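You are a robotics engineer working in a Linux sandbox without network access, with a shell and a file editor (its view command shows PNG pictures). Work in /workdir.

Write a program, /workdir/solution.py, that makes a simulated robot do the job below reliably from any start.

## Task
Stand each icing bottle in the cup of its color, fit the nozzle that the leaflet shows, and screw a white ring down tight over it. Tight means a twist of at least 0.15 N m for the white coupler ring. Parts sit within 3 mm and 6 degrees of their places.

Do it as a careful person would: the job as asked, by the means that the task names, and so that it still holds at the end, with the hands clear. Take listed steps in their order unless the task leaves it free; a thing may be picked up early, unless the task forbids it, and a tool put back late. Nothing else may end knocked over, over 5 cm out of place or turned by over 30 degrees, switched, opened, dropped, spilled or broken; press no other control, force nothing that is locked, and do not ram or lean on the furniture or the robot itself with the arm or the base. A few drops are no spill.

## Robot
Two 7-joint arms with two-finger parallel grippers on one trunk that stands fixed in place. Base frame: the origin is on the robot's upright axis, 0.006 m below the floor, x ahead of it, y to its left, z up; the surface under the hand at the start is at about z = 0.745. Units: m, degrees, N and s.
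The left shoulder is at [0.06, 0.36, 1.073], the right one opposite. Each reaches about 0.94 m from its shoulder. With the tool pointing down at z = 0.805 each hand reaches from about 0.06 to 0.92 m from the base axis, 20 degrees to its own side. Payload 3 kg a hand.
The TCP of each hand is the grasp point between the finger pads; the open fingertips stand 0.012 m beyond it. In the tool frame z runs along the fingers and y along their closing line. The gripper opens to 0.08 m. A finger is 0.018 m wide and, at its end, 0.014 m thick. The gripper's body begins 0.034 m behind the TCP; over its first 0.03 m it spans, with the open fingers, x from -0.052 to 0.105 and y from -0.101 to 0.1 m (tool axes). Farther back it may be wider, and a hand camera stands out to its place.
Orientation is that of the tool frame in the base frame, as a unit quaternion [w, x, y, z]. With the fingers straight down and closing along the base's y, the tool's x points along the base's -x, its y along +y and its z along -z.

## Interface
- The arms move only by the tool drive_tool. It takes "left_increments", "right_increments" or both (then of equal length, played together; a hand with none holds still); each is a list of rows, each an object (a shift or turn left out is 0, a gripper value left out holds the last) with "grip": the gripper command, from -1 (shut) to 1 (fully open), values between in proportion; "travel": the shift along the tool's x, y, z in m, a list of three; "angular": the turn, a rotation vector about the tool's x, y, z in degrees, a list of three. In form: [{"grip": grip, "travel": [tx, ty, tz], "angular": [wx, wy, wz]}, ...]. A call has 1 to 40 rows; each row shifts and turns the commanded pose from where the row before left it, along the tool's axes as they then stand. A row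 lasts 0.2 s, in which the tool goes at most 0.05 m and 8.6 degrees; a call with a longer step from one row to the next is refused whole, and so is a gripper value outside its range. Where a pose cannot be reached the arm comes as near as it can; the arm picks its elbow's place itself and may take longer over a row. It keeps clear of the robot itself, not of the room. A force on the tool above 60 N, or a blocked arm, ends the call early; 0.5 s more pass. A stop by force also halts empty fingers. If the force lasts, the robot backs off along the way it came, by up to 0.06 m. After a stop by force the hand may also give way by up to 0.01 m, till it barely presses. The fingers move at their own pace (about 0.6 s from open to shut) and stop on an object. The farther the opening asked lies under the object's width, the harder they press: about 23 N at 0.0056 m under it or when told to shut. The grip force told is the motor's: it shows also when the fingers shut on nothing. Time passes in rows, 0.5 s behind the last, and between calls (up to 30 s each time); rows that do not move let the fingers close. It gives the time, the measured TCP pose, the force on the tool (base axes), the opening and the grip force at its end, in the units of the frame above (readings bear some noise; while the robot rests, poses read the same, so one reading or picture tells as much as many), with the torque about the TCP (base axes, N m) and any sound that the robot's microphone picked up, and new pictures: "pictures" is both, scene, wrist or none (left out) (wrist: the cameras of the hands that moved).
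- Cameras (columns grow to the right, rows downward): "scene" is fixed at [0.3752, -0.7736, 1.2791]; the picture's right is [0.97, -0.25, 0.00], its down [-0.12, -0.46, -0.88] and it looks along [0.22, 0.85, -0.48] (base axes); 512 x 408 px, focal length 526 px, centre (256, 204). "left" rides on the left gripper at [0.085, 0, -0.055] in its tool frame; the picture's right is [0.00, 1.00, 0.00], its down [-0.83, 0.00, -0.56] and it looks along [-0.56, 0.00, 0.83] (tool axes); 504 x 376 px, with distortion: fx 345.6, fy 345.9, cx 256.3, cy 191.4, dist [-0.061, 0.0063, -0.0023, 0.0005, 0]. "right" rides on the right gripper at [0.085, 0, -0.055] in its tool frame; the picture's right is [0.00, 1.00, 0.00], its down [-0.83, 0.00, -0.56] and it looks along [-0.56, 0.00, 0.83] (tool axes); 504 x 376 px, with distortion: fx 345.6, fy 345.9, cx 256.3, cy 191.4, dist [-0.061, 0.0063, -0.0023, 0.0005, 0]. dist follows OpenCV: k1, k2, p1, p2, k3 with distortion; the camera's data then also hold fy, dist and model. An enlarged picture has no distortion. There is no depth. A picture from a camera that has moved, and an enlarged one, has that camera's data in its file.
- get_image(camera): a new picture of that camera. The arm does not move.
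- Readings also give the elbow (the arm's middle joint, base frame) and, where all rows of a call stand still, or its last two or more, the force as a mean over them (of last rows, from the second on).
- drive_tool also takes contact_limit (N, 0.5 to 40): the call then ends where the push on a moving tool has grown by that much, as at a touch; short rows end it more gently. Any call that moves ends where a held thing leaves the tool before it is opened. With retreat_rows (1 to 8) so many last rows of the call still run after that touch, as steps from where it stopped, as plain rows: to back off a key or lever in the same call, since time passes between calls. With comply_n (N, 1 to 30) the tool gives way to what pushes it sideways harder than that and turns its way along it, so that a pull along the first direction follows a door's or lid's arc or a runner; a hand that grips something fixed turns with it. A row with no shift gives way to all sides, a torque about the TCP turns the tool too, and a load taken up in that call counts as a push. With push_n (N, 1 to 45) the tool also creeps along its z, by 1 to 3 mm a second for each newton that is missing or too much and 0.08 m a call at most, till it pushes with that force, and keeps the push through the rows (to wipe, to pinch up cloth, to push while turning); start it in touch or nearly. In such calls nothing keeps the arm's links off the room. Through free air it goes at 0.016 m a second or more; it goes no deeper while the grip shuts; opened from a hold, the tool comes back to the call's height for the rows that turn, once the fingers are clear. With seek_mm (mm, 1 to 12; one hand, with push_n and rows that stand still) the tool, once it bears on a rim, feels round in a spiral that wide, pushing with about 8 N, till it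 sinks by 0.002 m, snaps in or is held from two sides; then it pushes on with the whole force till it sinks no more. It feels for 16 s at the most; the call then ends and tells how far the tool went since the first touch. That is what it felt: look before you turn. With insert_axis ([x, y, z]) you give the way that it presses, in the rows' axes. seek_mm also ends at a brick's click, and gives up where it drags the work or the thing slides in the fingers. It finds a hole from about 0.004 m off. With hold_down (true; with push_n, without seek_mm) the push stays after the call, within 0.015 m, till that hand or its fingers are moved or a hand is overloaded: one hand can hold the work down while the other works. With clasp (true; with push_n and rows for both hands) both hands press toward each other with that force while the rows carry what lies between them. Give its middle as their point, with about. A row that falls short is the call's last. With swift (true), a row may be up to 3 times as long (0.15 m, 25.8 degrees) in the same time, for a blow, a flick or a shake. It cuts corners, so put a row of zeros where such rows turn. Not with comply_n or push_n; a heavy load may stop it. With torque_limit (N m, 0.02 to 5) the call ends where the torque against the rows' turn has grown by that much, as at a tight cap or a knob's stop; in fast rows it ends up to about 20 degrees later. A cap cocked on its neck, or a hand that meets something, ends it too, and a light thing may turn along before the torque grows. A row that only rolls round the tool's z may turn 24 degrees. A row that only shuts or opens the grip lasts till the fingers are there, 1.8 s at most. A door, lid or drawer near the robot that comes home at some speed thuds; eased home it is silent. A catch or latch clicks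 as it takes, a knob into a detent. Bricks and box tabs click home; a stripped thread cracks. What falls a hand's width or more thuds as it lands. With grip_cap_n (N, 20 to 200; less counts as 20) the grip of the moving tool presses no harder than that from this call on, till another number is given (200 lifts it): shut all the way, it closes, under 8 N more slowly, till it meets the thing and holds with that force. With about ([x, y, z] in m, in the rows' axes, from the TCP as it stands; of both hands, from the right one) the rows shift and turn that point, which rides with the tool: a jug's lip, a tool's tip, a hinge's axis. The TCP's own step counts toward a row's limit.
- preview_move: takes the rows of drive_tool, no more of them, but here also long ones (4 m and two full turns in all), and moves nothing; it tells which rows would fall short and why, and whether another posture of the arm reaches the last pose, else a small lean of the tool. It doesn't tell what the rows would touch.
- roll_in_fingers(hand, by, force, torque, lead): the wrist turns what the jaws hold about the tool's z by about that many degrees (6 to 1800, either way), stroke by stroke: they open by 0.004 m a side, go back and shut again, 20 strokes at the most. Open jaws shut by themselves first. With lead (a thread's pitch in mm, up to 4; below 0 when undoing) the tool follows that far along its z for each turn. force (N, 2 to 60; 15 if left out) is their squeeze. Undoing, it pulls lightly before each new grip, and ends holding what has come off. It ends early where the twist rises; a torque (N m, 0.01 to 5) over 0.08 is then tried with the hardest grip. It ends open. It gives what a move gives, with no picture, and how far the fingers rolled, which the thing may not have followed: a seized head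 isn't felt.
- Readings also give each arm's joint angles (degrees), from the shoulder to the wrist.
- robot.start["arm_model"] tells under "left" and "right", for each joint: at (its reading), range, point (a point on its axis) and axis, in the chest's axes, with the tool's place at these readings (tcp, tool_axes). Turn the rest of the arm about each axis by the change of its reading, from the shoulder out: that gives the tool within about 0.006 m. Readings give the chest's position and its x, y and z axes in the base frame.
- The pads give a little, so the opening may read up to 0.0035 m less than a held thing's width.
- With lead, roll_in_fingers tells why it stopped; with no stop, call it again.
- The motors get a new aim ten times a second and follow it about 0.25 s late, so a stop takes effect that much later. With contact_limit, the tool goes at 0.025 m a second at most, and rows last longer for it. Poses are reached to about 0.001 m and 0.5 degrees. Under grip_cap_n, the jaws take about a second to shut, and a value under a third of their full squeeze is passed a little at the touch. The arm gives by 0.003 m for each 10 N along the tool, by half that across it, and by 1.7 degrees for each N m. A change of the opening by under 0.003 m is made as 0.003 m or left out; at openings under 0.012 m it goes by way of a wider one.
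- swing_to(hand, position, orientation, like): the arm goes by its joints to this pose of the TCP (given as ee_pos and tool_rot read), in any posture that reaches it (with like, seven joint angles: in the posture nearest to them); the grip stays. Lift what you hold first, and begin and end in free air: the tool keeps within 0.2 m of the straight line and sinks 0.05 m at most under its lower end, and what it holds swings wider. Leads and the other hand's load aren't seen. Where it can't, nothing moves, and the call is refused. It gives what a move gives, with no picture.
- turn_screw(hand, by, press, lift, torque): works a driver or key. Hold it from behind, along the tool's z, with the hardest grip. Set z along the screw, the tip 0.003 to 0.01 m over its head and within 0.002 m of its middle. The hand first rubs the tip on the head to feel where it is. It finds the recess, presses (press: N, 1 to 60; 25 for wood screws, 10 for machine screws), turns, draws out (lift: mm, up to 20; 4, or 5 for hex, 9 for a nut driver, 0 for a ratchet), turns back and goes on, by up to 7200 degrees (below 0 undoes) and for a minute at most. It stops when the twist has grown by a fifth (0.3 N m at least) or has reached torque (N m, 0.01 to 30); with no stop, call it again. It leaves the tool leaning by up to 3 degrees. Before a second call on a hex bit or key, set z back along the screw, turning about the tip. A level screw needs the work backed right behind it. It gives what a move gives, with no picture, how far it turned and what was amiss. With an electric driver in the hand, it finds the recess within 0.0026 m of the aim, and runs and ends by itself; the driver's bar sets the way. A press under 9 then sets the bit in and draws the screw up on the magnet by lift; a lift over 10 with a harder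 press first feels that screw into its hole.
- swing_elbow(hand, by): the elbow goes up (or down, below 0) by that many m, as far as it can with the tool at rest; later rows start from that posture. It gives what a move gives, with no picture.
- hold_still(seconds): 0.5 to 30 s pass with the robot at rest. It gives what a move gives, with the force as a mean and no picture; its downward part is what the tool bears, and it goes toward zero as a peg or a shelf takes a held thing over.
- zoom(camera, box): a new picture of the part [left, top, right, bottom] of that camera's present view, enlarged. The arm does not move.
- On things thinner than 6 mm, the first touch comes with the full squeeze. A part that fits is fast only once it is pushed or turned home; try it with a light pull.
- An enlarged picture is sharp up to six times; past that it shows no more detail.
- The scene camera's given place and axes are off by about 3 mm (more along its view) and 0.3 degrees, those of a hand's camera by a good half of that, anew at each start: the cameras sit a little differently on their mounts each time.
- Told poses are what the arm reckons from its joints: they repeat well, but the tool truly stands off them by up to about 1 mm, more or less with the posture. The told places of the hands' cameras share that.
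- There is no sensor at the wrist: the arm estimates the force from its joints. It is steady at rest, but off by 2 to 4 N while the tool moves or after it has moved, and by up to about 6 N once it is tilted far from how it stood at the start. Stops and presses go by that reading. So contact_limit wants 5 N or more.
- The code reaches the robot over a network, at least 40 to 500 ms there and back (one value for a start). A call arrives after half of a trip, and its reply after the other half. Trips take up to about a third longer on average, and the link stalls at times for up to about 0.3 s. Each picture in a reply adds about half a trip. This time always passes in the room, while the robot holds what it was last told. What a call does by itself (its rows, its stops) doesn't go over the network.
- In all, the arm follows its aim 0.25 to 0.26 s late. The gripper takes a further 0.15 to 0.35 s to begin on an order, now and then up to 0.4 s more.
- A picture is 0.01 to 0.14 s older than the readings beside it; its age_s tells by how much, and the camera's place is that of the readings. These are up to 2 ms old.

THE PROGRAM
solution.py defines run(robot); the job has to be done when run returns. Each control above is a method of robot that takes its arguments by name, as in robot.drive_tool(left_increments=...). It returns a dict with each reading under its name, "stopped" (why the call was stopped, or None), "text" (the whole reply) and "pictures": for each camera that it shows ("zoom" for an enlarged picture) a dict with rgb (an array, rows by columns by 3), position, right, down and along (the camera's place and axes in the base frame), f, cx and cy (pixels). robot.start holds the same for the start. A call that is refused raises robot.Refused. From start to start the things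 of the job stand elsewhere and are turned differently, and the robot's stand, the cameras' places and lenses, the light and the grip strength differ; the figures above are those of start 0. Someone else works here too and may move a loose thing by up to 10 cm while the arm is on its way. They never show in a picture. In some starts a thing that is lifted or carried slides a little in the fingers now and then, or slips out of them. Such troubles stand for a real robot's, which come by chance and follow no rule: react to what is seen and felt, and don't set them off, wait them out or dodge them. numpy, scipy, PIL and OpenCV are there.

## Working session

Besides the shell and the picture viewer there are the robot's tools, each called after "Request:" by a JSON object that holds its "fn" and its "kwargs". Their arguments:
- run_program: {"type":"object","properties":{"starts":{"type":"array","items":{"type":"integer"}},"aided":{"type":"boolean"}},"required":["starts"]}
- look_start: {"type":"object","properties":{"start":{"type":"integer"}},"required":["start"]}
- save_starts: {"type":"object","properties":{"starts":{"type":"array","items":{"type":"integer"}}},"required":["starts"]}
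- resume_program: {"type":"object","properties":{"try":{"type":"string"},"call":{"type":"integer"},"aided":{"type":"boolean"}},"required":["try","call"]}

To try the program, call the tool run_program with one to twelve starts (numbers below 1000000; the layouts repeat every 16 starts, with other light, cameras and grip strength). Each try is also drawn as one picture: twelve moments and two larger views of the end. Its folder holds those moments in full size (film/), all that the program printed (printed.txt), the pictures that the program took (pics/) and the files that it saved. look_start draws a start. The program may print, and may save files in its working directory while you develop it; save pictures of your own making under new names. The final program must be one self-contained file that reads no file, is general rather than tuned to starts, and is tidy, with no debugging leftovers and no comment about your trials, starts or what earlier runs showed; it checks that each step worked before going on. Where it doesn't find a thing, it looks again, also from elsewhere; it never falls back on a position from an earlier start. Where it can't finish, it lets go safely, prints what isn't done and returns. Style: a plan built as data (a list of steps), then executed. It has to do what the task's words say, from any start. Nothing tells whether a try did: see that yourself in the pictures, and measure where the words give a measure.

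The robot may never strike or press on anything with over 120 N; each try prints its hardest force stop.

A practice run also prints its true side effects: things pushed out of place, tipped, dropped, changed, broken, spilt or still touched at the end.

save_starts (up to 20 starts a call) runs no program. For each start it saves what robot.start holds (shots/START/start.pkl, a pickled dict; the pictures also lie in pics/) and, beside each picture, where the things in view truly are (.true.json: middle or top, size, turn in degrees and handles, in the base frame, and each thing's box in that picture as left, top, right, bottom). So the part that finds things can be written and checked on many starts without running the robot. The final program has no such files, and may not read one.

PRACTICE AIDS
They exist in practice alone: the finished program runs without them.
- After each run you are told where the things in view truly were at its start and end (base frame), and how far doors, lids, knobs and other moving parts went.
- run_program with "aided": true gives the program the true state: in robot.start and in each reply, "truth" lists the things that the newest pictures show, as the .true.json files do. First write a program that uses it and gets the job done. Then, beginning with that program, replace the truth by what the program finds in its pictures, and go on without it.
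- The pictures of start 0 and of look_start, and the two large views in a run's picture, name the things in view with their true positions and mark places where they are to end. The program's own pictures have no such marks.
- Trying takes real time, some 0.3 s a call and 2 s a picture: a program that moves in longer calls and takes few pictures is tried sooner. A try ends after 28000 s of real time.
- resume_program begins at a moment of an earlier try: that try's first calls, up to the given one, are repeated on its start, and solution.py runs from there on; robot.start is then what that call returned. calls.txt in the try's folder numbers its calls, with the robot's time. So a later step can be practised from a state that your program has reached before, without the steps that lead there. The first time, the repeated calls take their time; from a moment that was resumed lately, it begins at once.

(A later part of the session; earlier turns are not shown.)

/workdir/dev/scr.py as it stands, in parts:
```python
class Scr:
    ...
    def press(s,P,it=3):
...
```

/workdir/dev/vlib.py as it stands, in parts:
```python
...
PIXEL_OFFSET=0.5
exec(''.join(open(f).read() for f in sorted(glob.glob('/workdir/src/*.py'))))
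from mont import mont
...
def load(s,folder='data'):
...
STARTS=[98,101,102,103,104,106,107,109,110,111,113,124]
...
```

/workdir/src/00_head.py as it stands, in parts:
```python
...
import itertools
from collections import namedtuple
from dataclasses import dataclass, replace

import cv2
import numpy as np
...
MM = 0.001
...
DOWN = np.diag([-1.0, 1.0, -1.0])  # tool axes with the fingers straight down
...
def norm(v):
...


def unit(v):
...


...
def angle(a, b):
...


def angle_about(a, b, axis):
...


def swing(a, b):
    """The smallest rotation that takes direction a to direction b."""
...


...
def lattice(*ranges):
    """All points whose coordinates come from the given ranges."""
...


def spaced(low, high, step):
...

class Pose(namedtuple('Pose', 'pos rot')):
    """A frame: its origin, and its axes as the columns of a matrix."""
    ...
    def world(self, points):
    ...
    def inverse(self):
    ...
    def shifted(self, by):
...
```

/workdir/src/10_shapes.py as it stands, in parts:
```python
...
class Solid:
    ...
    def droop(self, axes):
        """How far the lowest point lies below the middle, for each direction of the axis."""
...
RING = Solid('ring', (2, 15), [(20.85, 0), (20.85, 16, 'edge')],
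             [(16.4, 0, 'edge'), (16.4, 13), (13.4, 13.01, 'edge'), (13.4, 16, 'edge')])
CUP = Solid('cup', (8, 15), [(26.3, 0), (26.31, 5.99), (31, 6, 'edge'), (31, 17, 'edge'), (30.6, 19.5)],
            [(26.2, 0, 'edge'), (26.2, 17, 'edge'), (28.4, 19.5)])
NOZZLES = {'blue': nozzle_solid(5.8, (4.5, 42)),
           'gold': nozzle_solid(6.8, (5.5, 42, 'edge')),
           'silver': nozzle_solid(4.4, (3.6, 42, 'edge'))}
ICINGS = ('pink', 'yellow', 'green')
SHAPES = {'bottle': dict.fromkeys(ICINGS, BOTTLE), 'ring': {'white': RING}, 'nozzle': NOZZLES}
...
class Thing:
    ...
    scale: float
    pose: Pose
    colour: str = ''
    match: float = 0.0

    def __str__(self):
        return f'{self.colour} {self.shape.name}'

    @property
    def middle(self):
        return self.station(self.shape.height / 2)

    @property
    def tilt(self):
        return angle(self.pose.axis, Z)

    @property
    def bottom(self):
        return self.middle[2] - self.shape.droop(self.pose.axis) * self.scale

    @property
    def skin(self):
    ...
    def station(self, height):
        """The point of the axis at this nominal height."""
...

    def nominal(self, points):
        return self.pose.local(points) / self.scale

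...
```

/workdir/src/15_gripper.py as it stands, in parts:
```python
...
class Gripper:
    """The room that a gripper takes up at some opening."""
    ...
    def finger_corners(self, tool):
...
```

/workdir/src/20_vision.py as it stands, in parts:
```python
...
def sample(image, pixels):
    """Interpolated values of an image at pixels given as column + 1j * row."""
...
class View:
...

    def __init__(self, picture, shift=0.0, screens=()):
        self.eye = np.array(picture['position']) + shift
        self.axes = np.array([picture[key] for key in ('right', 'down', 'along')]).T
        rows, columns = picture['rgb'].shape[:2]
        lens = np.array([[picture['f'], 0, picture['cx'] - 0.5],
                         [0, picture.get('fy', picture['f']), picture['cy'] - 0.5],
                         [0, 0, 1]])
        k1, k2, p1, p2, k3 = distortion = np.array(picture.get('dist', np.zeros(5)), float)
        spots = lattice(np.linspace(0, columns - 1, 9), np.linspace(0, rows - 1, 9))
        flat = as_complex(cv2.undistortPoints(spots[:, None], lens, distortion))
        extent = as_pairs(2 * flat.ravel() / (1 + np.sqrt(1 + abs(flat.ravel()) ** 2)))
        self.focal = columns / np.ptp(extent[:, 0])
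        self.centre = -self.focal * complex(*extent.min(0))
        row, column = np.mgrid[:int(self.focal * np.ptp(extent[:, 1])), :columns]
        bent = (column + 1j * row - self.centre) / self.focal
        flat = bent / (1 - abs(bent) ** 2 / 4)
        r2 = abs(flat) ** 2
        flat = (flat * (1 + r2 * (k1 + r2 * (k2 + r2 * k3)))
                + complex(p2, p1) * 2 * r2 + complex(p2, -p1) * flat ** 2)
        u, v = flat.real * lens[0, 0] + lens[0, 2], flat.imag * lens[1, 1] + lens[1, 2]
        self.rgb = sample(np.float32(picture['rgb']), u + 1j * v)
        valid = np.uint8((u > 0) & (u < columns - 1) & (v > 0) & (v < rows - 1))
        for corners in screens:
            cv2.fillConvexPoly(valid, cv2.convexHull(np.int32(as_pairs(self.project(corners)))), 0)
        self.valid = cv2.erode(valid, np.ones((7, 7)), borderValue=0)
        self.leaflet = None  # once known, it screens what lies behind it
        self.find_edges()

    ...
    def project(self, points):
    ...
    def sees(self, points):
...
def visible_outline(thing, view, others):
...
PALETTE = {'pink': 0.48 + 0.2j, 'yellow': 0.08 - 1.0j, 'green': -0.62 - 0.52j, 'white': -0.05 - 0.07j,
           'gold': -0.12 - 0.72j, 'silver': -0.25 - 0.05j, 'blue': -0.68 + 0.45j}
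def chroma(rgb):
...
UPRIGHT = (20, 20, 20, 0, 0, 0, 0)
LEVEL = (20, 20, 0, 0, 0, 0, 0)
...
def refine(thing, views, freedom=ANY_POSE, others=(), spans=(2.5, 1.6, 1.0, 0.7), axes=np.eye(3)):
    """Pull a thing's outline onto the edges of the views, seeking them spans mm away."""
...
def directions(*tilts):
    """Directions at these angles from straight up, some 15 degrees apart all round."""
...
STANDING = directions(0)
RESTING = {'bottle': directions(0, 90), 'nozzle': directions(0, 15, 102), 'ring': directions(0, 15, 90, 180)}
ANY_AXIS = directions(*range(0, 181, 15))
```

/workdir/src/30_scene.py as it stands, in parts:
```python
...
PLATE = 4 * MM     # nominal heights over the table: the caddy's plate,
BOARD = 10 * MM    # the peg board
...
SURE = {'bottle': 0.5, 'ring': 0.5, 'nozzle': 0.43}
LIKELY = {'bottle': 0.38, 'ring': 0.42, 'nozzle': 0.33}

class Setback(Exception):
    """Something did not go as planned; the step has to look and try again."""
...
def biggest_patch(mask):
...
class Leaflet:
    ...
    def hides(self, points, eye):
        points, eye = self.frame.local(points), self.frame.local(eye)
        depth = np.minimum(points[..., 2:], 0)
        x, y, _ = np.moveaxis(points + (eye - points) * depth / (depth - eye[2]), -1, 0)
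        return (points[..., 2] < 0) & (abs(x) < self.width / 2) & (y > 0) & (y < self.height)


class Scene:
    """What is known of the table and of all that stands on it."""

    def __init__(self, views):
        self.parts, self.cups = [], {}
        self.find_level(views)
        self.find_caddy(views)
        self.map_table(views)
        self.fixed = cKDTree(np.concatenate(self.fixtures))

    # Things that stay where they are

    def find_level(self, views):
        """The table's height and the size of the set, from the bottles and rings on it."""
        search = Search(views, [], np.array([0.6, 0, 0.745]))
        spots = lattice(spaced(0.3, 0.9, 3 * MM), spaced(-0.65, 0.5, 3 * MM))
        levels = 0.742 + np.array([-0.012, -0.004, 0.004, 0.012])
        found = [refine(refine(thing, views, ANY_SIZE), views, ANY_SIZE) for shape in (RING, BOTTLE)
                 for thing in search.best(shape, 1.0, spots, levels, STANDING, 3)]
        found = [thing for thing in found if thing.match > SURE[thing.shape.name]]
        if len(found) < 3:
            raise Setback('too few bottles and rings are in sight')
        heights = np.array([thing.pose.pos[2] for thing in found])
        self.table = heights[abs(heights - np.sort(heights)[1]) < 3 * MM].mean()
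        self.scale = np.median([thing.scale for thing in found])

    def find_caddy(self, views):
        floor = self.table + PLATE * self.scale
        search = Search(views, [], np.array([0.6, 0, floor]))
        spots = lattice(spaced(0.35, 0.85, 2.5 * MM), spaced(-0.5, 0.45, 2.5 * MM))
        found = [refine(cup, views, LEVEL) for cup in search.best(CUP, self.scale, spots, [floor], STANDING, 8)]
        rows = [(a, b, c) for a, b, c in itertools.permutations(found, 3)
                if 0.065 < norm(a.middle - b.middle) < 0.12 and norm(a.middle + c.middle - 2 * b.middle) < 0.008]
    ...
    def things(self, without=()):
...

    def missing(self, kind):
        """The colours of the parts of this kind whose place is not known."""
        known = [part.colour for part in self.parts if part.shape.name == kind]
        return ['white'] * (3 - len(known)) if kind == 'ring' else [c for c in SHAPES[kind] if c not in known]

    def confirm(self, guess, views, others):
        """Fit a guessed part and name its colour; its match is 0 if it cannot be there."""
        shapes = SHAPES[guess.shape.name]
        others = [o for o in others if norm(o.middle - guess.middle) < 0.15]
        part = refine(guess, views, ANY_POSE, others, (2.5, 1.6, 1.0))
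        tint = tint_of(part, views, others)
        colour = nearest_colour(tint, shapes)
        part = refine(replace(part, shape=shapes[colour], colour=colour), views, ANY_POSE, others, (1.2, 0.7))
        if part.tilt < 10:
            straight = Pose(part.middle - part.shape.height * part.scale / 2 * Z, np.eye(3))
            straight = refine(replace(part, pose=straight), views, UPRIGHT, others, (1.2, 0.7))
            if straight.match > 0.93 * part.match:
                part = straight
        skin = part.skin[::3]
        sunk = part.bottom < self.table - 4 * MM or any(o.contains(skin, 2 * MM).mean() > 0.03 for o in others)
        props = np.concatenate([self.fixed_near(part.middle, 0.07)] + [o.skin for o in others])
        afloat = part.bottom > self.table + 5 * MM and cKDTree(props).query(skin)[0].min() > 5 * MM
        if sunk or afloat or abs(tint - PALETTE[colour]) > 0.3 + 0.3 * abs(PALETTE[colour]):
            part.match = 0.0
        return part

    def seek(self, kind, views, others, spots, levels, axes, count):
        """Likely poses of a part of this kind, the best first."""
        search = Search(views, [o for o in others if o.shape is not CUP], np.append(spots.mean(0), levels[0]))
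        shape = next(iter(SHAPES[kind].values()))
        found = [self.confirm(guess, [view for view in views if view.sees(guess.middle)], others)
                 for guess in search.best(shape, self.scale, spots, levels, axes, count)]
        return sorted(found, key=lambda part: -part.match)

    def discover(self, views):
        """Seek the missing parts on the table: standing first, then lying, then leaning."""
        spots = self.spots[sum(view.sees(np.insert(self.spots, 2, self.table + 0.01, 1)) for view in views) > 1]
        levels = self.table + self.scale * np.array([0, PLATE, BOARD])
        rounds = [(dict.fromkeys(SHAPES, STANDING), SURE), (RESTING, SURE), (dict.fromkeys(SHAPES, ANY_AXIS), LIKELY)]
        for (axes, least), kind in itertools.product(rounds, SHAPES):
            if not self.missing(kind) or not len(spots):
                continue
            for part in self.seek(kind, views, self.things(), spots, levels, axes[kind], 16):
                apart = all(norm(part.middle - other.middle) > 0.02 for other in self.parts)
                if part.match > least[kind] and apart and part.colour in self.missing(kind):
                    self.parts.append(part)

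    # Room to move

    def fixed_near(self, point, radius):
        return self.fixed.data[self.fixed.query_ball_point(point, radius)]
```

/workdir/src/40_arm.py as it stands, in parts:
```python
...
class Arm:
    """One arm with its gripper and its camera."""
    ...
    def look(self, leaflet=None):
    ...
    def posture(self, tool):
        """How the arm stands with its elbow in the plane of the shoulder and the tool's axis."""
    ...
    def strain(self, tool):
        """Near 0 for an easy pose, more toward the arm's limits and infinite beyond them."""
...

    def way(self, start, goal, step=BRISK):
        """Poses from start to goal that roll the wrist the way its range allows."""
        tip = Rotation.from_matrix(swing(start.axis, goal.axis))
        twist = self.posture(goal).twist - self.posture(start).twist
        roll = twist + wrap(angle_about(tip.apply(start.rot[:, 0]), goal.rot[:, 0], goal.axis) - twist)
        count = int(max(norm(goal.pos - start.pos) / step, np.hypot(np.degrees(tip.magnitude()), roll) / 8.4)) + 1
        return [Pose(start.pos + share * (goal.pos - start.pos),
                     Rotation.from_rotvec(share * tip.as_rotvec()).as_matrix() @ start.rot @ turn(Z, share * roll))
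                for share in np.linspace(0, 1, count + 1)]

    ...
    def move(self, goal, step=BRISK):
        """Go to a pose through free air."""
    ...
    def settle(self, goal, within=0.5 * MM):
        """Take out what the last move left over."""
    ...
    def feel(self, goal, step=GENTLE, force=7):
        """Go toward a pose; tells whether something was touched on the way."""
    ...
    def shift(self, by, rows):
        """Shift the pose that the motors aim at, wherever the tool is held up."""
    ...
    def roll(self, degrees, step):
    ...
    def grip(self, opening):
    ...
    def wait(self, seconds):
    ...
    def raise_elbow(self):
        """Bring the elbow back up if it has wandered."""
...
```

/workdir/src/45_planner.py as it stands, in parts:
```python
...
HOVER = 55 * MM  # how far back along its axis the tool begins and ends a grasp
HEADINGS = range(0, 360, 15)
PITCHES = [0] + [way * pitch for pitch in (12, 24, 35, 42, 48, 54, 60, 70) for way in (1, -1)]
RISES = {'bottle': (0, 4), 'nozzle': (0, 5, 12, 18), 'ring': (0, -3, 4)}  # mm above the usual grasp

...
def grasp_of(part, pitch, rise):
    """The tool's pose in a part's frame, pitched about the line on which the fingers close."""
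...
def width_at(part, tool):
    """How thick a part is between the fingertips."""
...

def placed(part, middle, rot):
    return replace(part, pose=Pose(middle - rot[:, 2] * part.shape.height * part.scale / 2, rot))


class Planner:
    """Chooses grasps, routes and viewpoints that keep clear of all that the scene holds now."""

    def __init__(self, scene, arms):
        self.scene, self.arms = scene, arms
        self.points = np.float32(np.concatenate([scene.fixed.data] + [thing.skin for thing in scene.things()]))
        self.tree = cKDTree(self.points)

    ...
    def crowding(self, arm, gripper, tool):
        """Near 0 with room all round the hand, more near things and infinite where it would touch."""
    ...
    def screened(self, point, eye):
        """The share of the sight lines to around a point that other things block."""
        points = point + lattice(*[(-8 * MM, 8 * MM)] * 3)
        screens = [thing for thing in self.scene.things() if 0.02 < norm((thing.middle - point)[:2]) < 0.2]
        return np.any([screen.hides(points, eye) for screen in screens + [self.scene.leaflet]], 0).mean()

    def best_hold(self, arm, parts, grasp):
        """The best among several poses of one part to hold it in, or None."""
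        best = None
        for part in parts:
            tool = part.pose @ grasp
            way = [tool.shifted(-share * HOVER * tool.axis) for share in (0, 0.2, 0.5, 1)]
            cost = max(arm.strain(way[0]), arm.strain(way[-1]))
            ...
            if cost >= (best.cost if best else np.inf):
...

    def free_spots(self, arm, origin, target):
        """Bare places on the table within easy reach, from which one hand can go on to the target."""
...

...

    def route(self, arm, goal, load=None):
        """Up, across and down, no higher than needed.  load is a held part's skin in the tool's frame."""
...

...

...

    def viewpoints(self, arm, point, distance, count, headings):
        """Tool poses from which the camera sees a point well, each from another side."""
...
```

```bash
cd /workdir && python - <<'E'
def sub(f,a,b):
    s=open(f).read(); assert s.count(a)==1,(f,a,s.count(a)); open(f,'w').write(s.replace(a,b))
sub('src/00_head.py','from collections import namedtuple\n','from collections import Counter, namedtuple\nfrom contextlib import suppress\n')
sub('src/00_head.py','import dataclass, replace\n','import dataclass, replace\nfrom functools import partial\n')
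sub('src/20_vision.py','screens=()):\n        self.eye','screens=(), leaflet=None):\n        self.eye')
sub('src/20_vision.py','self.leaflet = None  #','self.leaflet = leaflet  #')
sub('src/10_shapes.py','''    def nominal(self, points):''','''    def placed(self, middle, rot):
        return replace(self, pose=Pose(middle - rot[:, 2] * self.shape.height * self.scale / 2, rot))

    def nominal(self, points):''')
sub('src/10_shapes.py','''    @property
    def middle(self):''','''    @property
    def kind(self):
        return self.shape.name

    @property
    def middle(self):''')
f='src/30_scene.py'
sub(f,'''            straight = Pose(part.middle - part.shape.height * part.scale / 2 * Z, np.eye(3))
            straight = refine(replace(part, pose=straight), views, UPRIGHT, others, (1.2, 0.7))
''','''            straight = refine(part.placed(part.middle, np.eye(3)), views, UPRIGHT, others, (1.2, 0.7))
''')
sub(f,'''(y > 0) & (y < self.height)
''','''(y > 0) & (y < self.height)

    @property
    def last_picture(self):
        """The middle of the picture of the finished set."""
        return self.frame.world(0.23 * self.height * Y)

    def read(self, view):
        """Which nozzle the finished set shows on the bottle of each colour."""
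        step = self.width / 400
        page = lattice(np.arange(60, -61, -1), np.arange(-80, 81), [0])[:, [1, 0, 2]] * step
        page = (self.last_picture + page @ self.frame.rot.T).reshape(121, 161, 3)
        if view.sees(page).mean() < 0.9:
            raise Setback('the leaflet is partly out of sight')
        rgb = sample(view.rgb, view.project(page))
        tints = chroma(rgb) - chroma(np.median(rgb, (0, 1)))
        bodies = []
        for icing in ICINGS:
            share = tints / PALETTE[icing]
            body = biggest_patch(ndimage.binary_opening((abs(share) > 0.6) & (abs(np.angle(share)) < 0.45),
                                                        iterations=3))
            if body.sum() < 100:
                raise Setback(f'the leaflet shows no {icing} bottle')
            bodies.append(np.argwhere(body))
        above = []
        for body in bodies:
            width = np.ptp(body[:, 1])
            row, column = round(body[:, 0].min() - 0.6 * width), round(body[:, 1].mean())
            above.append(tints[max(row - 3, 0):max(row + 4, 1), column - 2:column + 3].mean())
        readings = sorted((sum(abs(PALETTE[name] - tint) ** 2 for name, tint in zip(names, above)), names)
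                          for names in itertools.permutations(NOZZLES))
        if readings[1][0] - readings[0][0] < 0.3:
            raise Setback('the nozzles on the leaflet cannot be told apart')
        return dict(zip(ICINGS, readings[0][1]))
''')
s=open(f).read()
s=s[:s.index('    def discover(self, views):')]+'''    def discover(self, views):
        """Seek the missing parts: standing first, then on the bottles, lying, and leaning."""
        def in_sight(spots, level):
            return spots[sum(view.sees(np.insert(spots, 2, level, 1)) for view in views) > 1]

        def on_bottles():
            around = lattice(*[spaced(-10 * MM, 10 * MM, 2.5 * MM)] * 2)
            return np.concatenate([around[:0]] + [part.middle[:2] + around for part in self.of_kind('bottle')])

        low, high = np.array([0, PLATE, BOARD]), spaced(66 * MM, 96 * MM, 3 * MM)
        rounds = [(False, low, dict.fromkeys(SHAPES, STANDING), SURE),
                  (True, high, dict.fromkeys(('ring', 'nozzle'), directions(0, 15, 30)), SURE),
                  (False, low, RESTING, SURE),
                  (False, np.array([0, 5, 11, 20]) * MM, dict.fromkeys(SHAPES, ANY_AXIS), LIKELY)]
        for raised, levels, axes, least in rounds:
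            levels = self.table + self.scale * levels
            for kind in filter(self.missing, axes):
                spots = in_sight(on_bottles() if raised else self.spots, levels[0] + 0.01)
                for part in self.seek(kind, views, spots, levels, axes[kind]) if len(spots) else ():
                    apart = all(norm(part.middle - other.middle) > 0.02 for other in self.of_kind(kind))
                    if part.match > least[kind] and apart and part.colour in self.missing(kind):
                        self.parts.append(part)

    def showing(self, thing, views):
        """The views that show enough of a thing to judge it by."""
        others = [other for other in self.things([thing]) if norm(other.middle - thing.middle) < 0.15]
        return [view for view in views if view.sees(thing.skin[::10]).mean() > 0.85
                and norm(view.eye - thing.middle) < 0.5
                and len(visible_outline(thing, view, others)[0]) > 0.3 * len(visible_outline(thing, view, [])[0])]

    def update(self, views):
        """Correct what these views show anew, forget what is gone, and seek what is missing."""
        for thing in self.things():
            showing = self.showing(thing, views)
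            if len(showing) < 2:
                continue
            if thing.shape is CUP:
                seen = refine(thing, showing, LEVEL, self.things([thing]), (1.6, 1.0, 0.7))
            else:
                seen = self.confirm(thing, showing, self.things([thing]))
            if seen.match > LIKELY[thing.kind] and seen.colour == thing.colour:
                thing.pose, thing.match = seen.pose, seen.match
            elif thing in self.parts:
                self.lose(thing)
        self.discover(views)

    def lose(self, part):
        self.parts = [other for other in self.parts if other is not part]
        self.last_seen[str(part)] = part.middle

    def fixed_near(self, point, radius):
        return self.fixed.data[self.fixed.query_ball_point(point, radius)]


'''
open(f,'w').write(s)
sub(f,"self.parts, self.cups = [], {}","self.parts, self.cups, self.last_seen = [], {}, {}")
sub(f,"LIKELY = {'bottle': 0.38, 'ring': 0.42, 'nozzle': 0.33}","LIKELY = {'bottle': 0.38, 'ring': 0.42, 'nozzle': 0.33, 'cup': 0.4}")
sub(f,'''    def missing(self, kind):''','''    def of_kind(self, kind):
        return [part for part in self.parts if part.kind == kind]

    def missing(self, kind):''')
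sub(f,"for part in self.parts if part.shape.name == kind]","for part in self.of_kind(kind)]")
sub(f,'''    def seek(self, kind, views, others, spots, levels, axes, count):
        """Likely poses of a part of this kind, the best first."""
''','''    def seek(self, kind, views, spots, levels, axes):
        """Likely poses of a part of this kind, the best first."""
        others = self.things()
''')
sub(f,"levels, axes, count)]\n        return sorted","levels, axes, 12)]\n        return sorted")

f='src/45_planner.py'
s=open(f).read()
a=s.index('    def best_hold'); b=s.index('    def route(')
holds=s[a:s.index('    def free_spots')]
s=s[:a]+s[b:]+'''class Transfer(Room):
    """Chooses how to take a part and put it on its seat, or else on the table on the way to a target."""

    def __init__(self, scene, arms, part, seat, target):
        super().__init__(scene, [part])
        self.arms, self.part, self.seat, self.target = arms, part, seat, target
        self.spots = {}

'''+holds+'''    def free_spots(self, arm):
        """Bare places on the table within easy reach, from which one hand can go on to the target."""
        spots = np.insert(self.scene.spots[::37], 2, self.scene.table + 0.02, 1)
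        tall = np.concatenate([self.points[self.points[:, 2] > self.scene.table + 0.045, :2]]
                              + [cup.skin[:, :2] for cup in self.scene.cups.values()])
        spots = spots[(spots[:, 0] > self.scene.spots[:, 0].min() + 0.12)
                      & (cKDTree(self.points[::3, :2]).query(spots[:, :2])[0] > 0.05)
                      & (cKDTree(tall[::3]).query(spots[:, :2])[0] > 0.075)]
        nearest = min(self.arms, key=lambda hand: norm(hand.shoulder - self.target))
        onward = arm if arm.strain(arm.upright(self.target)) < 0.7 else nearest
        costs = [sum(hand.strain(hand.upright(spot)) for hand in {arm, onward})
                 + 2 * norm(spot - self.part.middle) + norm(spot - self.target) for spot in spots]
        chosen = []
        for index in np.argsort(costs):
            if len(chosen) < 8 and costs[index] < np.inf and all(norm(spots[index] - spot) > 0.06 for spot in chosen):
                chosen.append(spots[index])
        return chosen

    def setting_down(self, arm, grasp):
        """How to set the part down from this grasp, or None.  On the table it is to stand, or
        to lean so little that it falls on its foot, or at least to lie no worse than before."""
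        part, pitch = self.part, angle_about(-Z, grasp.axis, Y)
        if self.seat and abs(pitch) < 10:
            hold = self.best_hold(arm, [part.placed(self.seat.middle, turn(Z, h)) for h in HEADINGS], grasp)
            if hold:
                return hold
        if arm not in self.spots:
            self.spots[arm] = self.free_spots(arm)
        for tilt, spot in itertools.product((0, 10, 18, 90, 180), self.spots[arm]):
            if tilt < part.tilt + 30 and abs(abs(pitch) - tilt) <= LEAN:
                rot = turn(Y, -np.copysign(tilt, pitch))
                middle = np.append(spot[:2], self.scene.table + part.scale * part.shape.droop(rot[:, 2]))
                hold = self.best_hold(arm, [part.placed(middle, turn(Z, h) @ rot) for h in HEADINGS], grasp)
                if hold:
                    return hold._replace(cost=hold.cost + DETOUR + tilt / 15)
        return None

    def picking_up(self):
        """How to take the part so that it can be set down well, or None."""
        part, (x, y, _) = self.part, self.part.pose.axis
        frame = turn(Z, np.degrees(np.arctan2(y, x))) @ turn(Y, part.tilt)
        poses = [part.placed(part.middle, frame @ turn(Z, heading)) for heading in HEADINGS]
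        options = sorted((abs(pitch) / 30 + abs(rise) / 6, pitch, rise) for pitch in PITCHES
                         for rise in RISES[part.kind] if abs(abs(pitch) - part.tilt) <= LEAN)
        best = None
        for (cost, pitch, rise), arm in itertools.product(options, self.arms):
            budget = (best.cost if best else np.inf) - cost
            least = DETOUR if pitch or not self.seat else 0
            grasp = grasp_of(part, pitch, rise * MM)
            start = least < budget and self.best_hold(arm, poses, grasp)
            end = start and start.cost + least < budget and self.setting_down(arm, grasp)
            if end and start.cost + end.cost < budget:
                best = start._replace(cost=cost + start.cost + end.cost)
        return best


'''
open(f,'w').write(s)
sub(f,'''def placed(part, middle, rot):
    return replace(part, pose=Pose(middle - rot[:, 2] * part.shape.height * part.scale / 2, rot))


class Planner:
    """Chooses grasps, routes and viewpoints that keep clear of all that the scene holds now."""

    def __init__(self, scene, arms):
        self.scene, self.arms = scene, arms
        self.points = np.float32(np.concatenate([scene.fixed.data] + [thing.skin for thing in scene.things()]))
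''','''class Room:
    """Finds routes and viewpoints that keep clear of all that the scene holds now."""

    def __init__(self, scene, without=()):
        self.scene, self.things = scene, scene.things(without)
        self.points = np.float32(np.concatenate([scene.fixed.data] + [thing.skin for thing in self.things]))
''')
sub(f,"for thing in self.scene.things() if 0.02","for thing in self.things if 0.02")
sub(f,"PITCHES = [0] + [way * pitch for pitch in (12, 24, 35, 42, 48, 54, 60, 70) for way in (1, -1)]","LEAN = 60        # the most that the tool leans\nDETOUR = 3       # the cost of going by way of the table\nPITCHES = {way * pitch for way in (1, -1)\n           for pitch in (0, 12, 24, 35, 42, 48, 54, 60, 70, 85, 100, 120, 126, 132, 140, 150, 179)}")
sub(f,"'ring': (0, -3, 4)}","'ring': (0, -3, 4, -7)}")
sub('src/40_arm.py','''    def way(self''','''    def upright(self, point, twist=0):
        """The tool straight down at a point, its wrist so far from the middle of its range."""
        return Pose(point, DOWN @ turn(Z, twist - self.posture(Pose(point, DOWN)).twist))

    def way(self''')
import re,glob
for f in glob.glob('src/*.py'):
    s=open(f).read(); t=re.sub(r'(thing|part|guess)\.shape\.name',r'\1.kind',s); open(f,'w').write(t)
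E
cat > src/50_job.py <<'E'
# ------------------------------------------------------------------------ handling

ENTRY = {'bottle': 20 * MM, 'nozzle': 10 * MM, 'ring': 45 * MM}  # how deep each part goes onto its seat
IN_FINGERS = (10, 1, 10, 0, 20, 0, 0)  # how a held part may have moved, in the tool's axes


class Handler:
    """Looks at things and moves them, with one hand at a time while the other one rests."""

    def __init__(self, robot):
        self.arms = [Arm(robot, side) for side in ('left', 'right')]
        self.arm = self.arms[0]  # the one at work
        self.held = None         # the part in its fingers, posed in the tool's frame
        self.scene = None
        self.surveys = 0

    def use(self, arm):
        for other in self.arms:
            if other is not arm:
                self.park(other)
        self.arm = arm

    def park(self, arm):
        if norm(arm.tool.pos - arm.rest.pos) > 0.02:
            for pose in Room(self.scene).route(arm, arm.rest) if self.scene else [arm.rest]:
                arm.move(pose)
            arm.raise_elbow()

    def travel(self, goal):
        self.arm.raise_elbow()
        for pose in Room(self.scene).route(self.arm, goal, self.held.skin[::8] if self.held else None):
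            self.arm.move(pose)

    # Looking

    def survey(self):
        """Look over the whole table, from other places each time."""
        forward, aside, height = ((0, 0, 1.06), (0.07, -0.06, 1.03), (-0.04, -0.03, 1.0))[self.surveys % 3]
        self.surveys += 1
        views = []
        for arm, ys in zip(self.arms, ((0.32, 0.18, 0.02), (-0.5, -0.32, -0.14))):
            self.use(arm)
            stops = [(0.62, y, 12) for y in ys] + [(0.46, y, 22) for y in ys[::-1]]
            for x, y, lean in stops:
                rot = turn(X, 8 if y > 0.3 else 0) @ turn(Y, lean) @ DOWN
                (self.travel if self.scene else arm.move)(Pose(np.array([x + forward, y + aside, height]), rot))
                if arm.opening < 0.07:
                    arm.grip(0.08)
                views.append(arm.look(self.scene and self.scene.leaflet))
        self.scene = self.scene or Scene(views)
        self.scene.discover(views)

    def views_of(self, point, distance, count, headings=range(0, 360, 30), arms=None):
        room = Room(self.scene)
        for arm in arms or sorted(self.arms, key=lambda a: norm(a.shoulder - point) - 0.1 * (a is self.arm)):
            poses = room.viewpoints(arm, point, distance, count, headings)
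            if len(poses) >= min(count, 2):
                self.use(arm)
                return [self.travel(pose) or arm.look(self.scene.leaflet) for pose in poses]
        raise Setback('no camera can get a view of the place')

    def inspect(self, point, arms=None):
        self.scene.update(self.views_of(point, 0.18, 2, arms=arms))

    def search(self, kind, colour):
        """Look for a missing part: around where it was last, then everywhere."""
        place = self.scene.last_seen.pop(f'{colour} {kind}', None)
        count = len(self.scene.missing(kind))
        if place is not None:
            self.scene.update(self.views_of(np.append(place[:2], self.scene.table + 0.02), 0.32, 3))
        if len(self.scene.missing(kind)) >= count:
            self.survey()

    # Taking and setting down

    def pick_up(self, part, seat, target):
        hold = Transfer(self.scene, self.arms, part, seat, target).picking_up()
        if not hold:
            raise Setback(f'there is no room to take the {part}')
        self.use(hold.arm)
        arm, back = hold.arm, -HOVER * hold.tool.axis
        self.travel(hold.tool.shifted(back))
        arm.grip(hold.opening)
        view = arm.look(self.scene.leaflet)
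        seen = refine(part, [view], LEVEL, self.scene.things([part]))
        if self.scene.showing(part, [view]) and (seen.match < 0.3 or norm(seen.middle - part.middle) > 5 * MM):
            raise Setback(f'the {part} is no longer where it was')
        arm.settle(hold.tool.shifted(back), 1 * MM)
        arm.feel(hold.tool, 5 * MM, 9)
        if norm(arm.tool.pos - hold.tool.pos) > 4 * MM:
            raise Setback(f'something is in the way of the {part}')
        arm.settle(hold.tool, 1 * MM)
        arm.grip(0)
        if not -5 * MM < arm.opening - width_at(part, hold.tool) < 6 * MM:
            arm.grip(hold.opening)
            raise Setback(f'the fingers missed the {part}')
        self.scene.lose(part)
        self.held = replace(part, pose=hold.tool.inverse() @ hold.part.pose)

    def carried(self):
        """The held part, where it is now."""
        return replace(self.held, pose=self.arm.tool @ self.held.pose)

    def check_grasp(self, view):
        """Find how the part sits in the fingers now."""
        tool, part = self.arm.tool, self.carried()
        straight = refine(part, [view], IN_FINGERS[:4] + (0, 0, 0), axes=tool.rot)
        seeds = [part.placed(part.middle + tool.rot @ [x, 0, z] * MM, turn(tool.rot[:, 1], pitch) @ part.pose.rot)
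                 for x, z, pitch in lattice((-4, 0, 4), (0, 6), (-10, 0, 10))]
        slid = max((refine(seed, [view], IN_FINGERS, axes=tool.rot) for seed in seeds), key=lambda fit: fit.match)
        part = slid if slid.match > 1.1 * straight.match else straight
        if part.match > 0.3:
            self.held = replace(part, pose=tool.inverse() @ part.pose)
        return part.match > 0.3

    def set_down(self, seat, support, target):
        """Put the held part on its seat, or on the table if it does not go there, and look at the result."""
        arm = self.arm
        for attempt in range(6):
            plan = Transfer(self.scene, self.arms, self.carried(), seat if attempt < 3 else None, target)
            hold = plan.setting_down(arm, self.held.pose.inverse())
            if not hold:
                raise Setback(f'there is no room to set the {self.held} down')
            goal, seating = hold.part, plan.seat and norm(hold.part.middle - seat.middle) < MM
            entry = ENTRY[goal.kind] * goal.scale if seating else 0
            self.travel(hold.tool.shifted((entry + AMPLE + 2 * MM) * Z))
            view = arm.look(self.scene.leaflet)
            if not self.check_grasp(view) and seating:
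                continue
            if seating:
                seen = refine(support, [view], (5, 5, 0.5, 0, 0, 0, 0), self.scene.things([support]) + [self.carried()])
                if seen.match < 0.25 or norm(seen.middle - support.middle) > 5 * MM:
                    seat = None
                    continue
                goal = goal.placed(goal.middle + seen.middle - support.middle, goal.pose.rot)
            part = self.carried()
            goal = part.placed(goal.middle, swing(part.pose.axis, goal.pose.axis) @ part.pose.rot)
            tool = goal.pose @ self.held.pose.inverse()
            if plan.crowding(arm, Gripper(hold.opening), tool) < np.inf and self.lower(tool, min(entry, 20 * MM)):
                self.let_go(hold.opening)
                self.inspect(goal.middle, sorted(self.arms, key=lambda other: other is not arm))
                return
        raise Setback(f'the {self.held} does not go down')

    def lower(self, tool, entry):
        """Lower the held part till it bears on something; tells whether that is where it should."""
        arm, near = self.arm, tool.shifted((entry + 4 * MM) * Z)
        arm.move(tool.shifted((arm.tool.pos - tool.pos) * Z))
        if not arm.feel(near, 5 * MM, 8):
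            arm.settle(near)
            arm.feel(tool.shifted(-8 * MM * Z))
        self.check_held()
        return arm.tool.pos[2] - tool.pos[2] < 4 * MM

    def check_held(self):
        if self.held and self.arm.opening < 8 * MM:
            part, self.held = self.carried(), None
            self.scene.lose(part)
            raise Setback(f'the {part} slipped out of the fingers')

    def let_go(self, opening):
        self.scene.parts.append(self.carried())
        self.held = None
        self.arm.grip(opening)
        self.arm.move(self.arm.tool.shifted(-HOVER * self.arm.tool.axis), 20 * MM)

    def recover(self):
        """After a setback: end up with an empty hand."""
        self.arm.wait(0.5)
        self.check_held()
        if self.held:
            try:
                self.set_down(None, None, self.arm.tool.pos)
            finally:
                self.check_held()
                if self.held:
                    self.arm.feel(self.arm.tool.shifted((self.scene.table - self.arm.tool.pos[2]) * Z), 5 * MM)
                    self.let_go(self.arm.opening + 15 * MM)


# ------------------------------------------------------------------------ screwing

THREAD = 3 * MM   # nominal pitch
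TIGHT = 0.15      # N m


class Press:
    """Bears down with the fingertips.  The arm gives, so its aim lies deeper than the tool."""
    GIVE, GIVE_ACROSS, CREEP = 0.52 * MM, 0.2 * MM, 0.13 * MM  # for each newton

    def __init__(self, arm):
        self.arm, self.offset = arm, np.zeros(3)

    def __enter__(self):
        self.above, self.idle = self.arm.tool, self.arm.force
        if not self.arm.feel(self.above.shifted(-18 * MM * Z), 2 * MM, 6):
            raise Setback('the fingertips found no ring')
        return self

    def bear(self, newtons):
        arm = self.arm
        for _ in range(9):
            force = arm.force - self.idle
            more = np.clip(newtons - force[2], -14, 14)
            if abs(more) < 2 and norm(force[:2]) < 4:
                return
            across = (self.CREEP * more * unit((arm.shoulder - arm.tool.pos) * (X + Y))
                      + self.GIVE_ACROSS * force + 0.7 * (self.above.pos - arm.tool.pos))
            by = across * (X + Y) - self.GIVE * more * Z
            self.offset += by
            self.check(arm.shift(by, 2))

    def turn(self, degrees, step):
        """Turn; tells how far the fingertips sank."""
        before = self.arm.tool.pos[2]
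        self.check(self.arm.roll(degrees, step))
        return before - self.arm.tool.pos[2]

    def check(self, stopped):
        if stopped:
            self.offset = np.zeros(3)
            raise Setback(stopped)

    def __exit__(self, *failure):
        self.arm.shift(-self.offset, 3)
        self.arm.shift(5 * MM * Z, 1)


def mean_twist(arm, readings=12):
    """The torque against a tightening turn."""
    return np.mean([arm.wait(0.5) or arm.torque[2] for _ in range(readings)])


# ------------------------------------------------------------------------- the job

SEATS = {'nozzle': 77 * MM, 'ring': 75 * MM}  # nominal heights over the bottle's base, as first put on
RING_RUN = 8 * MM                             # how far a ring screws down from there
PLAY = {'bottle': 4 * MM, 'nozzle': 3.5 * MM, 'ring': 2.5 * MM}


class Job(Handler):
    """The steps of the job, and the tests of whether they are done."""

    def __init__(self, robot):
        super().__init__(robot)
        self.nozzle_for = {}
        self.tightened = set()

    def read_leaflet(self):
        leaflet = self.scene.leaflet
        facing = angle_about(-Y, leaflet.frame.rot[:, 0], Z)
        for distance, askew in ((0.26, 0), (0.34, 20), (0.3, -20)):
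            with suppress(Setback):
                self.nozzle_for = leaflet.read(*self.views_of(leaflet.last_picture, distance, 1, [facing + askew]))
                return
        raise Setback('the leaflet could not be read')

    def colour_of(self, kind, icing):
        return {'bottle': icing, 'nozzle': self.nozzle_for.get(icing), 'ring': 'white'}[kind]

    def candidates(self, kind, icing):
        return [part for part in self.scene.of_kind(kind) if part.colour == self.colour_of(kind, icing)]

    def support(self, kind, icing):
        return self.scene.cups[icing] if kind == 'bottle' else self.seated('bottle', icing)

    def seated(self, kind, icing):
        """The part of this kind that sits in its place at this cup, if any."""
        support = self.scene and self.support(kind, icing)
        for part in self.candidates(kind, icing) if support else ():
            off = part.pose.pos - support.station(SEATS.get(kind, 0))
            lowest = -4 * MM - (kind == 'ring') * RING_RUN * part.scale
            if norm(off[:2]) < PLAY[kind] and lowest < off[2] < 3.5 * MM and part.tilt < 6:
                return part
        return None

    def in_the_way(self):
        """Loose nozzles and rings that a bottle yet to come would stand on or wall in."""
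        empty = [cup for icing, cup in self.scene.cups.items() if not self.seated('bottle', icing)] if self.scene else []
        return [part for cup in empty for part in self.scene.parts if part.kind != 'bottle'
                and norm(part.middle - cup.middle) < 0.07]

    def clear_caddy(self):
        part = self.in_the_way()[0]
        self.inspect(part.middle)
        if part in self.in_the_way():
            self.pick_up(part, None, part.middle)
            self.set_down(None, None, part.middle)

    def fit(self, kind, icing):
        """Bring a part onto its seat, or one stage nearer to it."""
        support = self.support(kind, icing)
        taken = [self.seated(kind, other) for other in ICINGS]
        loose = [part for part in self.candidates(kind, icing) if part not in taken]
        if not loose or f'{self.colour_of(kind, icing)} {kind}' in self.scene.last_seen and self.scene.missing(kind):
            self.search(kind, self.colour_of(kind, icing))
            return
        part = min(loose, key=lambda part: norm((part.middle - support.middle)[:2]))
        self.inspect(part.middle)
        if part in self.scene.parts and self.support(kind, icing) and not self.seated(kind, icing):
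            self.tightened.discard(icing)
            seat = replace(part, pose=Pose(support.station(SEATS.get(kind, 0)), np.eye(3)))
            self.pick_up(part, seat, seat.middle)
            self.set_down(seat, support, seat.middle)

    def tighten(self, icing):
        """Turn the ring with the fingertips on its top.  Their push keeps the bottle from
        spinning in its cup, so the last, hard turn is made under a firm one."""
        place = self.seated('ring', icing).middle
        arm = min(self.arms, key=lambda a: a.strain(a.upright(place)) + norm(a.shoulder - place) - 0.1 * (a is self.arm))
        if arm is not self.arm:
            self.inspect(place, [arm])
        ring = self.seated('ring', icing)
        if not ring:
            raise Setback('the ring is not on its thread')
        spot = np.append(self.seated('bottle', icing).middle[:2], ring.station(RING.height)[2] + FINGERTIP + 6 * MM)
        self.travel(arm.upright(spot + HOVER * Z, -145))
        arm.grip(32.5 * MM * ring.scale)
        arm.settle(arm.upright(spot + HOVER * Z, -145), 1 * MM)
        arm.feel(arm.upright(spot, -145), 5 * MM)
        for _ in range(6):
            arm.settle(arm.upright(spot, -145))
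            with Press(arm) as press:
                press.bear(15)
                sunk = press.turn(290, 15)
            spot[2] = arm.tool.pos[2]
            arm.roll(-290, 24)
            if sunk < 0.6 * THREAD * ring.scale * 290 / 360:
                break
        arm.settle(arm.upright(spot, -145))
        with Press(arm) as press:
            for newtons in (25, 40, 50):
                press.bear(newtons)
                press.turn(40, 6)
            twist = mean_twist(arm)
        twist -= mean_twist(arm)
        arm.grip(0.05)
        arm.move(arm.tool.shifted(HOVER * Z), 20 * MM)
        self.inspect(place, [arm])
        ring, bottle = self.seated('ring', icing), self.seated('bottle', icing)
        if not ring or ring.pose.pos[2] > bottle.station(SEATS['ring'] - RING_RUN)[2] + 2 * MM:
            raise Setback('the ring did not go down its thread')
        print(f'the ring on the {icing} bottle took {twist:.2f} N m')
        self.tightened.add(icing)

    def is_tight(self, icing):
        return icing in self.tightened


Step = namedtuple('Step', 'name action done needs tries')


def make_plan(job):
    """The steps in their order; each names the steps that have to be done before it."""
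    plan = [Step('look over the table', job.survey, lambda: job.scene, (), 3),
            Step('read the leaflet', job.read_leaflet, lambda: job.nozzle_for, ('look over the table',), 2),
            Step('clear the caddy', job.clear_caddy, lambda: not job.in_the_way(), ('look over the table',), 12)]
    bottle = {icing: f'stand the {icing} bottle in its cup' for icing in ICINGS}
    nozzle = {icing: f'fit the nozzle on the {icing} bottle' for icing in ICINGS}
    ring = {icing: f'put a ring on the {icing} bottle' for icing in ICINGS}

    def fitting(name, kind, icing, *needs):
        return Step(name[icing], partial(job.fit, kind, icing), partial(job.seated, kind, icing), needs, 14)

    plan += [fitting(bottle, 'bottle', icing, 'look over the table') for icing in ICINGS]
    plan += [fitting(nozzle, 'nozzle', icing, bottle[icing], 'read the leaflet') for icing in ICINGS]
    for icing in ICINGS:
        plan += [fitting(ring, 'ring', icing, nozzle[icing]),
                 Step(f'screw the ring on the {icing} bottle tight', partial(job.tighten, icing),
                      partial(job.is_tight, icing), (nozzle[icing], ring[icing]), 3)]
    return plan


def run(robot):
    """Work at the first step that is open and can be taken, till there is none."""
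    job = Job(robot)
    plan, tries = make_plan(job), Counter()

    def attempt(name, action):
        try:
            action()
            return True
        except (Setback, robot.Refused) as setback:
            print(f'{name}: {setback}')
            return False

    while True:
        undone = [step.name for step in plan if not step.done()]
        step = next((step for step in plan if step.name in undone and tries[step.name] < step.tries
                     and not any(need in undone for need in step.needs)), None)
        if not step:
            break
        tries[step.name] += 1
        if not attempt(step.name, step.action):
            attempt('recover', job.recover)
    for arm in job.arms:
        attempt('clear the hands', partial(job.park, arm))
    print('Not done: ' + '; '.join(undone) if undone else 'All done.')
E
cat > dev/tail.py <<'E'


# ---- development logging
import time as _time, pickle as _pickle, traceback as _tb
np.set_printoptions(precision=4, suppress=True, linewidth=200)
_LOG = open('log.txt', 'w'); _S = {'clock': 0, 'n': 0, 'pics': 0, 'truth': []}
def _log(*a): print('%4d %6.1f %5.0f' % (_S['n'], _S['clock'], _time.process_time()), *a, file=_LOG, flush=True)
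def _mm(v): return (np.array(v) * 1e3).round(1)
class _Robot:
    def __init__(s, r):
        s._r = r; s.Refused = r.Refused; s.start = dict(r.start)
        if 'arm_model' not in s.start:
            s.start = dict(r.hold_still(seconds=0.5)); s.start['arm_model'] = {'left': {'point': [[0.06, 0.36, 0]]}, 'right': {'point': [[0.06, -0.36, 0]]}}
    def __getattr__(s, name):
        def f(**k):
            r = getattr(s._r, name)(**k); _S['n'] += 1; _S['clock'] = r.get('clock', _S['clock'])
            if name == 'get_image':
                _S['pics'] += 1; _S['truth'] = r.get('truth', []); _S['pic'] = r['pictures'][k['camera']]; _log('    pic', _S['pics'])
            elif 'left_ee_pos' in r:
                h = k.get('hand') or ('left' if 'left_increments' in k else 'right' if 'right_increments' in k else _S.get('h', 'left')); _S['h'] = h
                extra = ' | '.join(x for x in r['text'].split('\n') if x and not x.startswith(('left_', 'right_', 'chest', 'clock')))
                _log('    ' + name[:5], h[0], len(k.get(h + '_increments', [])), 'cl' * ('contact_limit' in k), r[h + '_ee_pos'], 'F', r[h + '_contact_force'], 'Tz', r[h + '_ft_torque'][2], 'w', r[h + '_gripper_width'], 'j', [int(j) for j in r[h + '_joint angles']], 'ey %.2f' % r[h + '_elbow'][1], ('!! ' + extra[:160]) if extra else '')
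            return r
        return f
def _desc(t):
    s = '%s %s t%.0f m%.2f' % (t, _mm(t.middle), t.tilt, t.match)
    c = [x for x in _S['truth'] if x['name'].split()[0] == t.colour and x['name'].split()[-1] == t.kind]
    if c:
        x = min(c, key=lambda x: norm(t.middle - x['centre'])); s += ' err%s/%s' % (_mm(t.middle - x['centre']), x.get('tilt'))
    return s
def _wrap(cls, name, before=None, after=None):
    g = getattr(cls, name)
    def f(s, *a, **k):
        b = before(s, *a, **k) if before else None
        r = g(s, *a, **k)
        if after: after(s, r, b, *a, **k)
        return r
    setattr(cls, name, f)
for _n in ('survey', 'read_leaflet', 'clear_caddy', 'fit', 'tighten', 'recover', 'search'):
    _wrap(Job, _n, lambda s, *a, n=_n: _log('==', n, *a))
def _look(s, v, b, *a): v.src = (_S['pic'], s.tool.rot @ s.mount, Gripper(s.opening).finger_corners(s.tool)); v.num = _S['pics']
_wrap(Arm, 'look', None, _look)
def _dump(tag, views, **k): _pickle.dump(dict(views=[v.src for v in views], **k), open('%s%03d.pkl' % (tag, views[-1].num), 'wb'))
def _pk(t): return (t.kind, t.colour, t.scale, tuple(t.pose), t.match)
def _sc(s): return dict(table=s.table, scale=s.scale, parts=[_pk(t) for t in s.parts], cups=[_pk(t) for t in s.cups.values()])
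def _upd0(s, views): _dump('upd', views, **_sc(s)); return {t: t.pose for t in s.things()}
def _upd1(s, r, old, views):
    for t in old:
        if t not in s.things(): _log('  LOST', _desc(t))
    for t in s.things():
        if t not in old: _log('  NEW', _desc(t))
        elif t.pose is not old[t]: _log('  seen', _desc(t), 'd', _mm(t.pose.pos - old[t].pos))
_wrap(Scene, 'update', _upd0, _upd1)
_wrap(Scene, '__init__', lambda s, v: _dump('sur', v), lambda s, r, b, v: _pickle.dump(dict(fixed=s.fixed.data, spots=s.spots, leaflet=(tuple(s.leaflet.frame), s.leaflet.width, s.leaflet.height)), open('scene.pkl', 'wb')))
_wrap(Job, 'survey', None, lambda s, *a: [_log('  table %.4f scale %.3f' % (s.scene.table, s.scene.scale), [_mm(x.mount) for x in s.arms])] + [_log('  has', _desc(t)) for t in s.scene.things()])
_wrap(Leaflet, 'read', lambda s, v: _dump('leaf', [v]), lambda s, r, *a: _log('  leaflet', r))
def _hold(h): return h and '%s cost %.2f pitch %.0f lean %.0f twist %.0f open %.0f at %s tilt %.0f' % (h.arm.side, h.cost, angle(-h.tool.axis, h.part.pose.axis), angle(-h.tool.axis, Z), h.arm.posture(h.tool).twist, h.opening * 1e3, _mm(h.tool.pos), h.part.tilt)
def _pu0(s): _S['pu'] = 1
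def _pu1(s, r, b): _S['pu'] = 0; _log('  PICK', _hold(r))
_wrap(Transfer, 'picking_up', _pu0, _pu1)
_wrap(Transfer, 'setting_down', None, lambda s, r, *a: _S.get('pu') or _log('  PUT', _hold(r)))
def _cg0(s, v): _dump('hand', [v], held=_pk(s.held), tool=tuple(s.arm.tool), truth=_S['truth'], **_sc(s.scene)); return s.held
_wrap(Job, 'check_grasp', _cg0, lambda s, r, b, v: _log('  inhand', r, _desc(s.carried()), 'slid', _mm(s.held.middle - b.middle), '%.1f' % angle(s.held.pose.axis, b.pose.axis)))
_wrap(Job, 'lower', lambda s, *a: s.arm.tool, lambda s, r, b, tool, e: _log('  lower', r, 'aim', _mm(tool.pos - b.pos)[:2], 'end', _mm(s.arm.tool.pos - tool.pos)))
_wrap(Press, 'turn', None, lambda s, r, *a: _log('  turn sunk', _mm(r), 'z', _mm(s.arm.tool.pos[2]), 'F', s.arm.force - s.idle, 'off', _mm(s.arm.tool.pos - s.above.pos)[:2]))
_wrap(Setback, '__init__', lambda s, *a: _log('  SETBACK', *a))
_run = run
def run(robot):
    try:
        _run(_Robot(robot))
    except Exception:
        _log(_tb.format_exc()); raise
    finally:
        _log('== end')
E
cat > dev/build.sh <<'E'
#!/bin/bash
cd /workdir
if [ "$1" = final ]; then cat src/*.py > solution.py; else cat src/*.py dev/tail.py $@ > solution.py; fi
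python -c "import solution" && python -m pyflakes solution.py 2>/dev/null
E
chmod +x dev/build.sh; dev/build.sh; cd dev; cat > v11.py <<'E'
from vlib import *
for s in STARTS:
    V,L,T,st,m=load(s); S=Scene(V)
    try: print(s,S.leaflet.read(L[0]))
    except Setback as e: print(s,e)
E
python v11.py
```

```text
98 {'pink': 'gold', 'yellow': 'silver', 'green': 'blue'}
101 {'pink': 'gold', 'yellow': 'silver', 'green': 'blue'}
102 {'pink': 'gold', 'yellow': 'silver', 'green': 'blue'}
103 {'pink': 'gold', 'yellow': 'silver', 'green': 'blue'}
104 {'pink': 'gold', 'yellow': 'silver', 'green': 'blue'}
106 {'pink': 'gold', 'yellow': 'silver', 'green': 'blue'}
107 {'pink': 'gold', 'yellow': 'silver', 'green': 'blue'}
109 {'pink': 'gold', 'yellow': 'silver', 'green': 'blue'}
110 {'pink': 'gold', 'yellow': 'silver', 'green': 'blue'}
111 {'pink': 'gold', 'yellow': 'silver', 'green': 'blue'}
113 {'pink': 'gold', 'yellow': 'silver', 'green': 'blue'}
124 {'pink': 'gold', 'yellow': 'silver', 'green': 'blue'}
```

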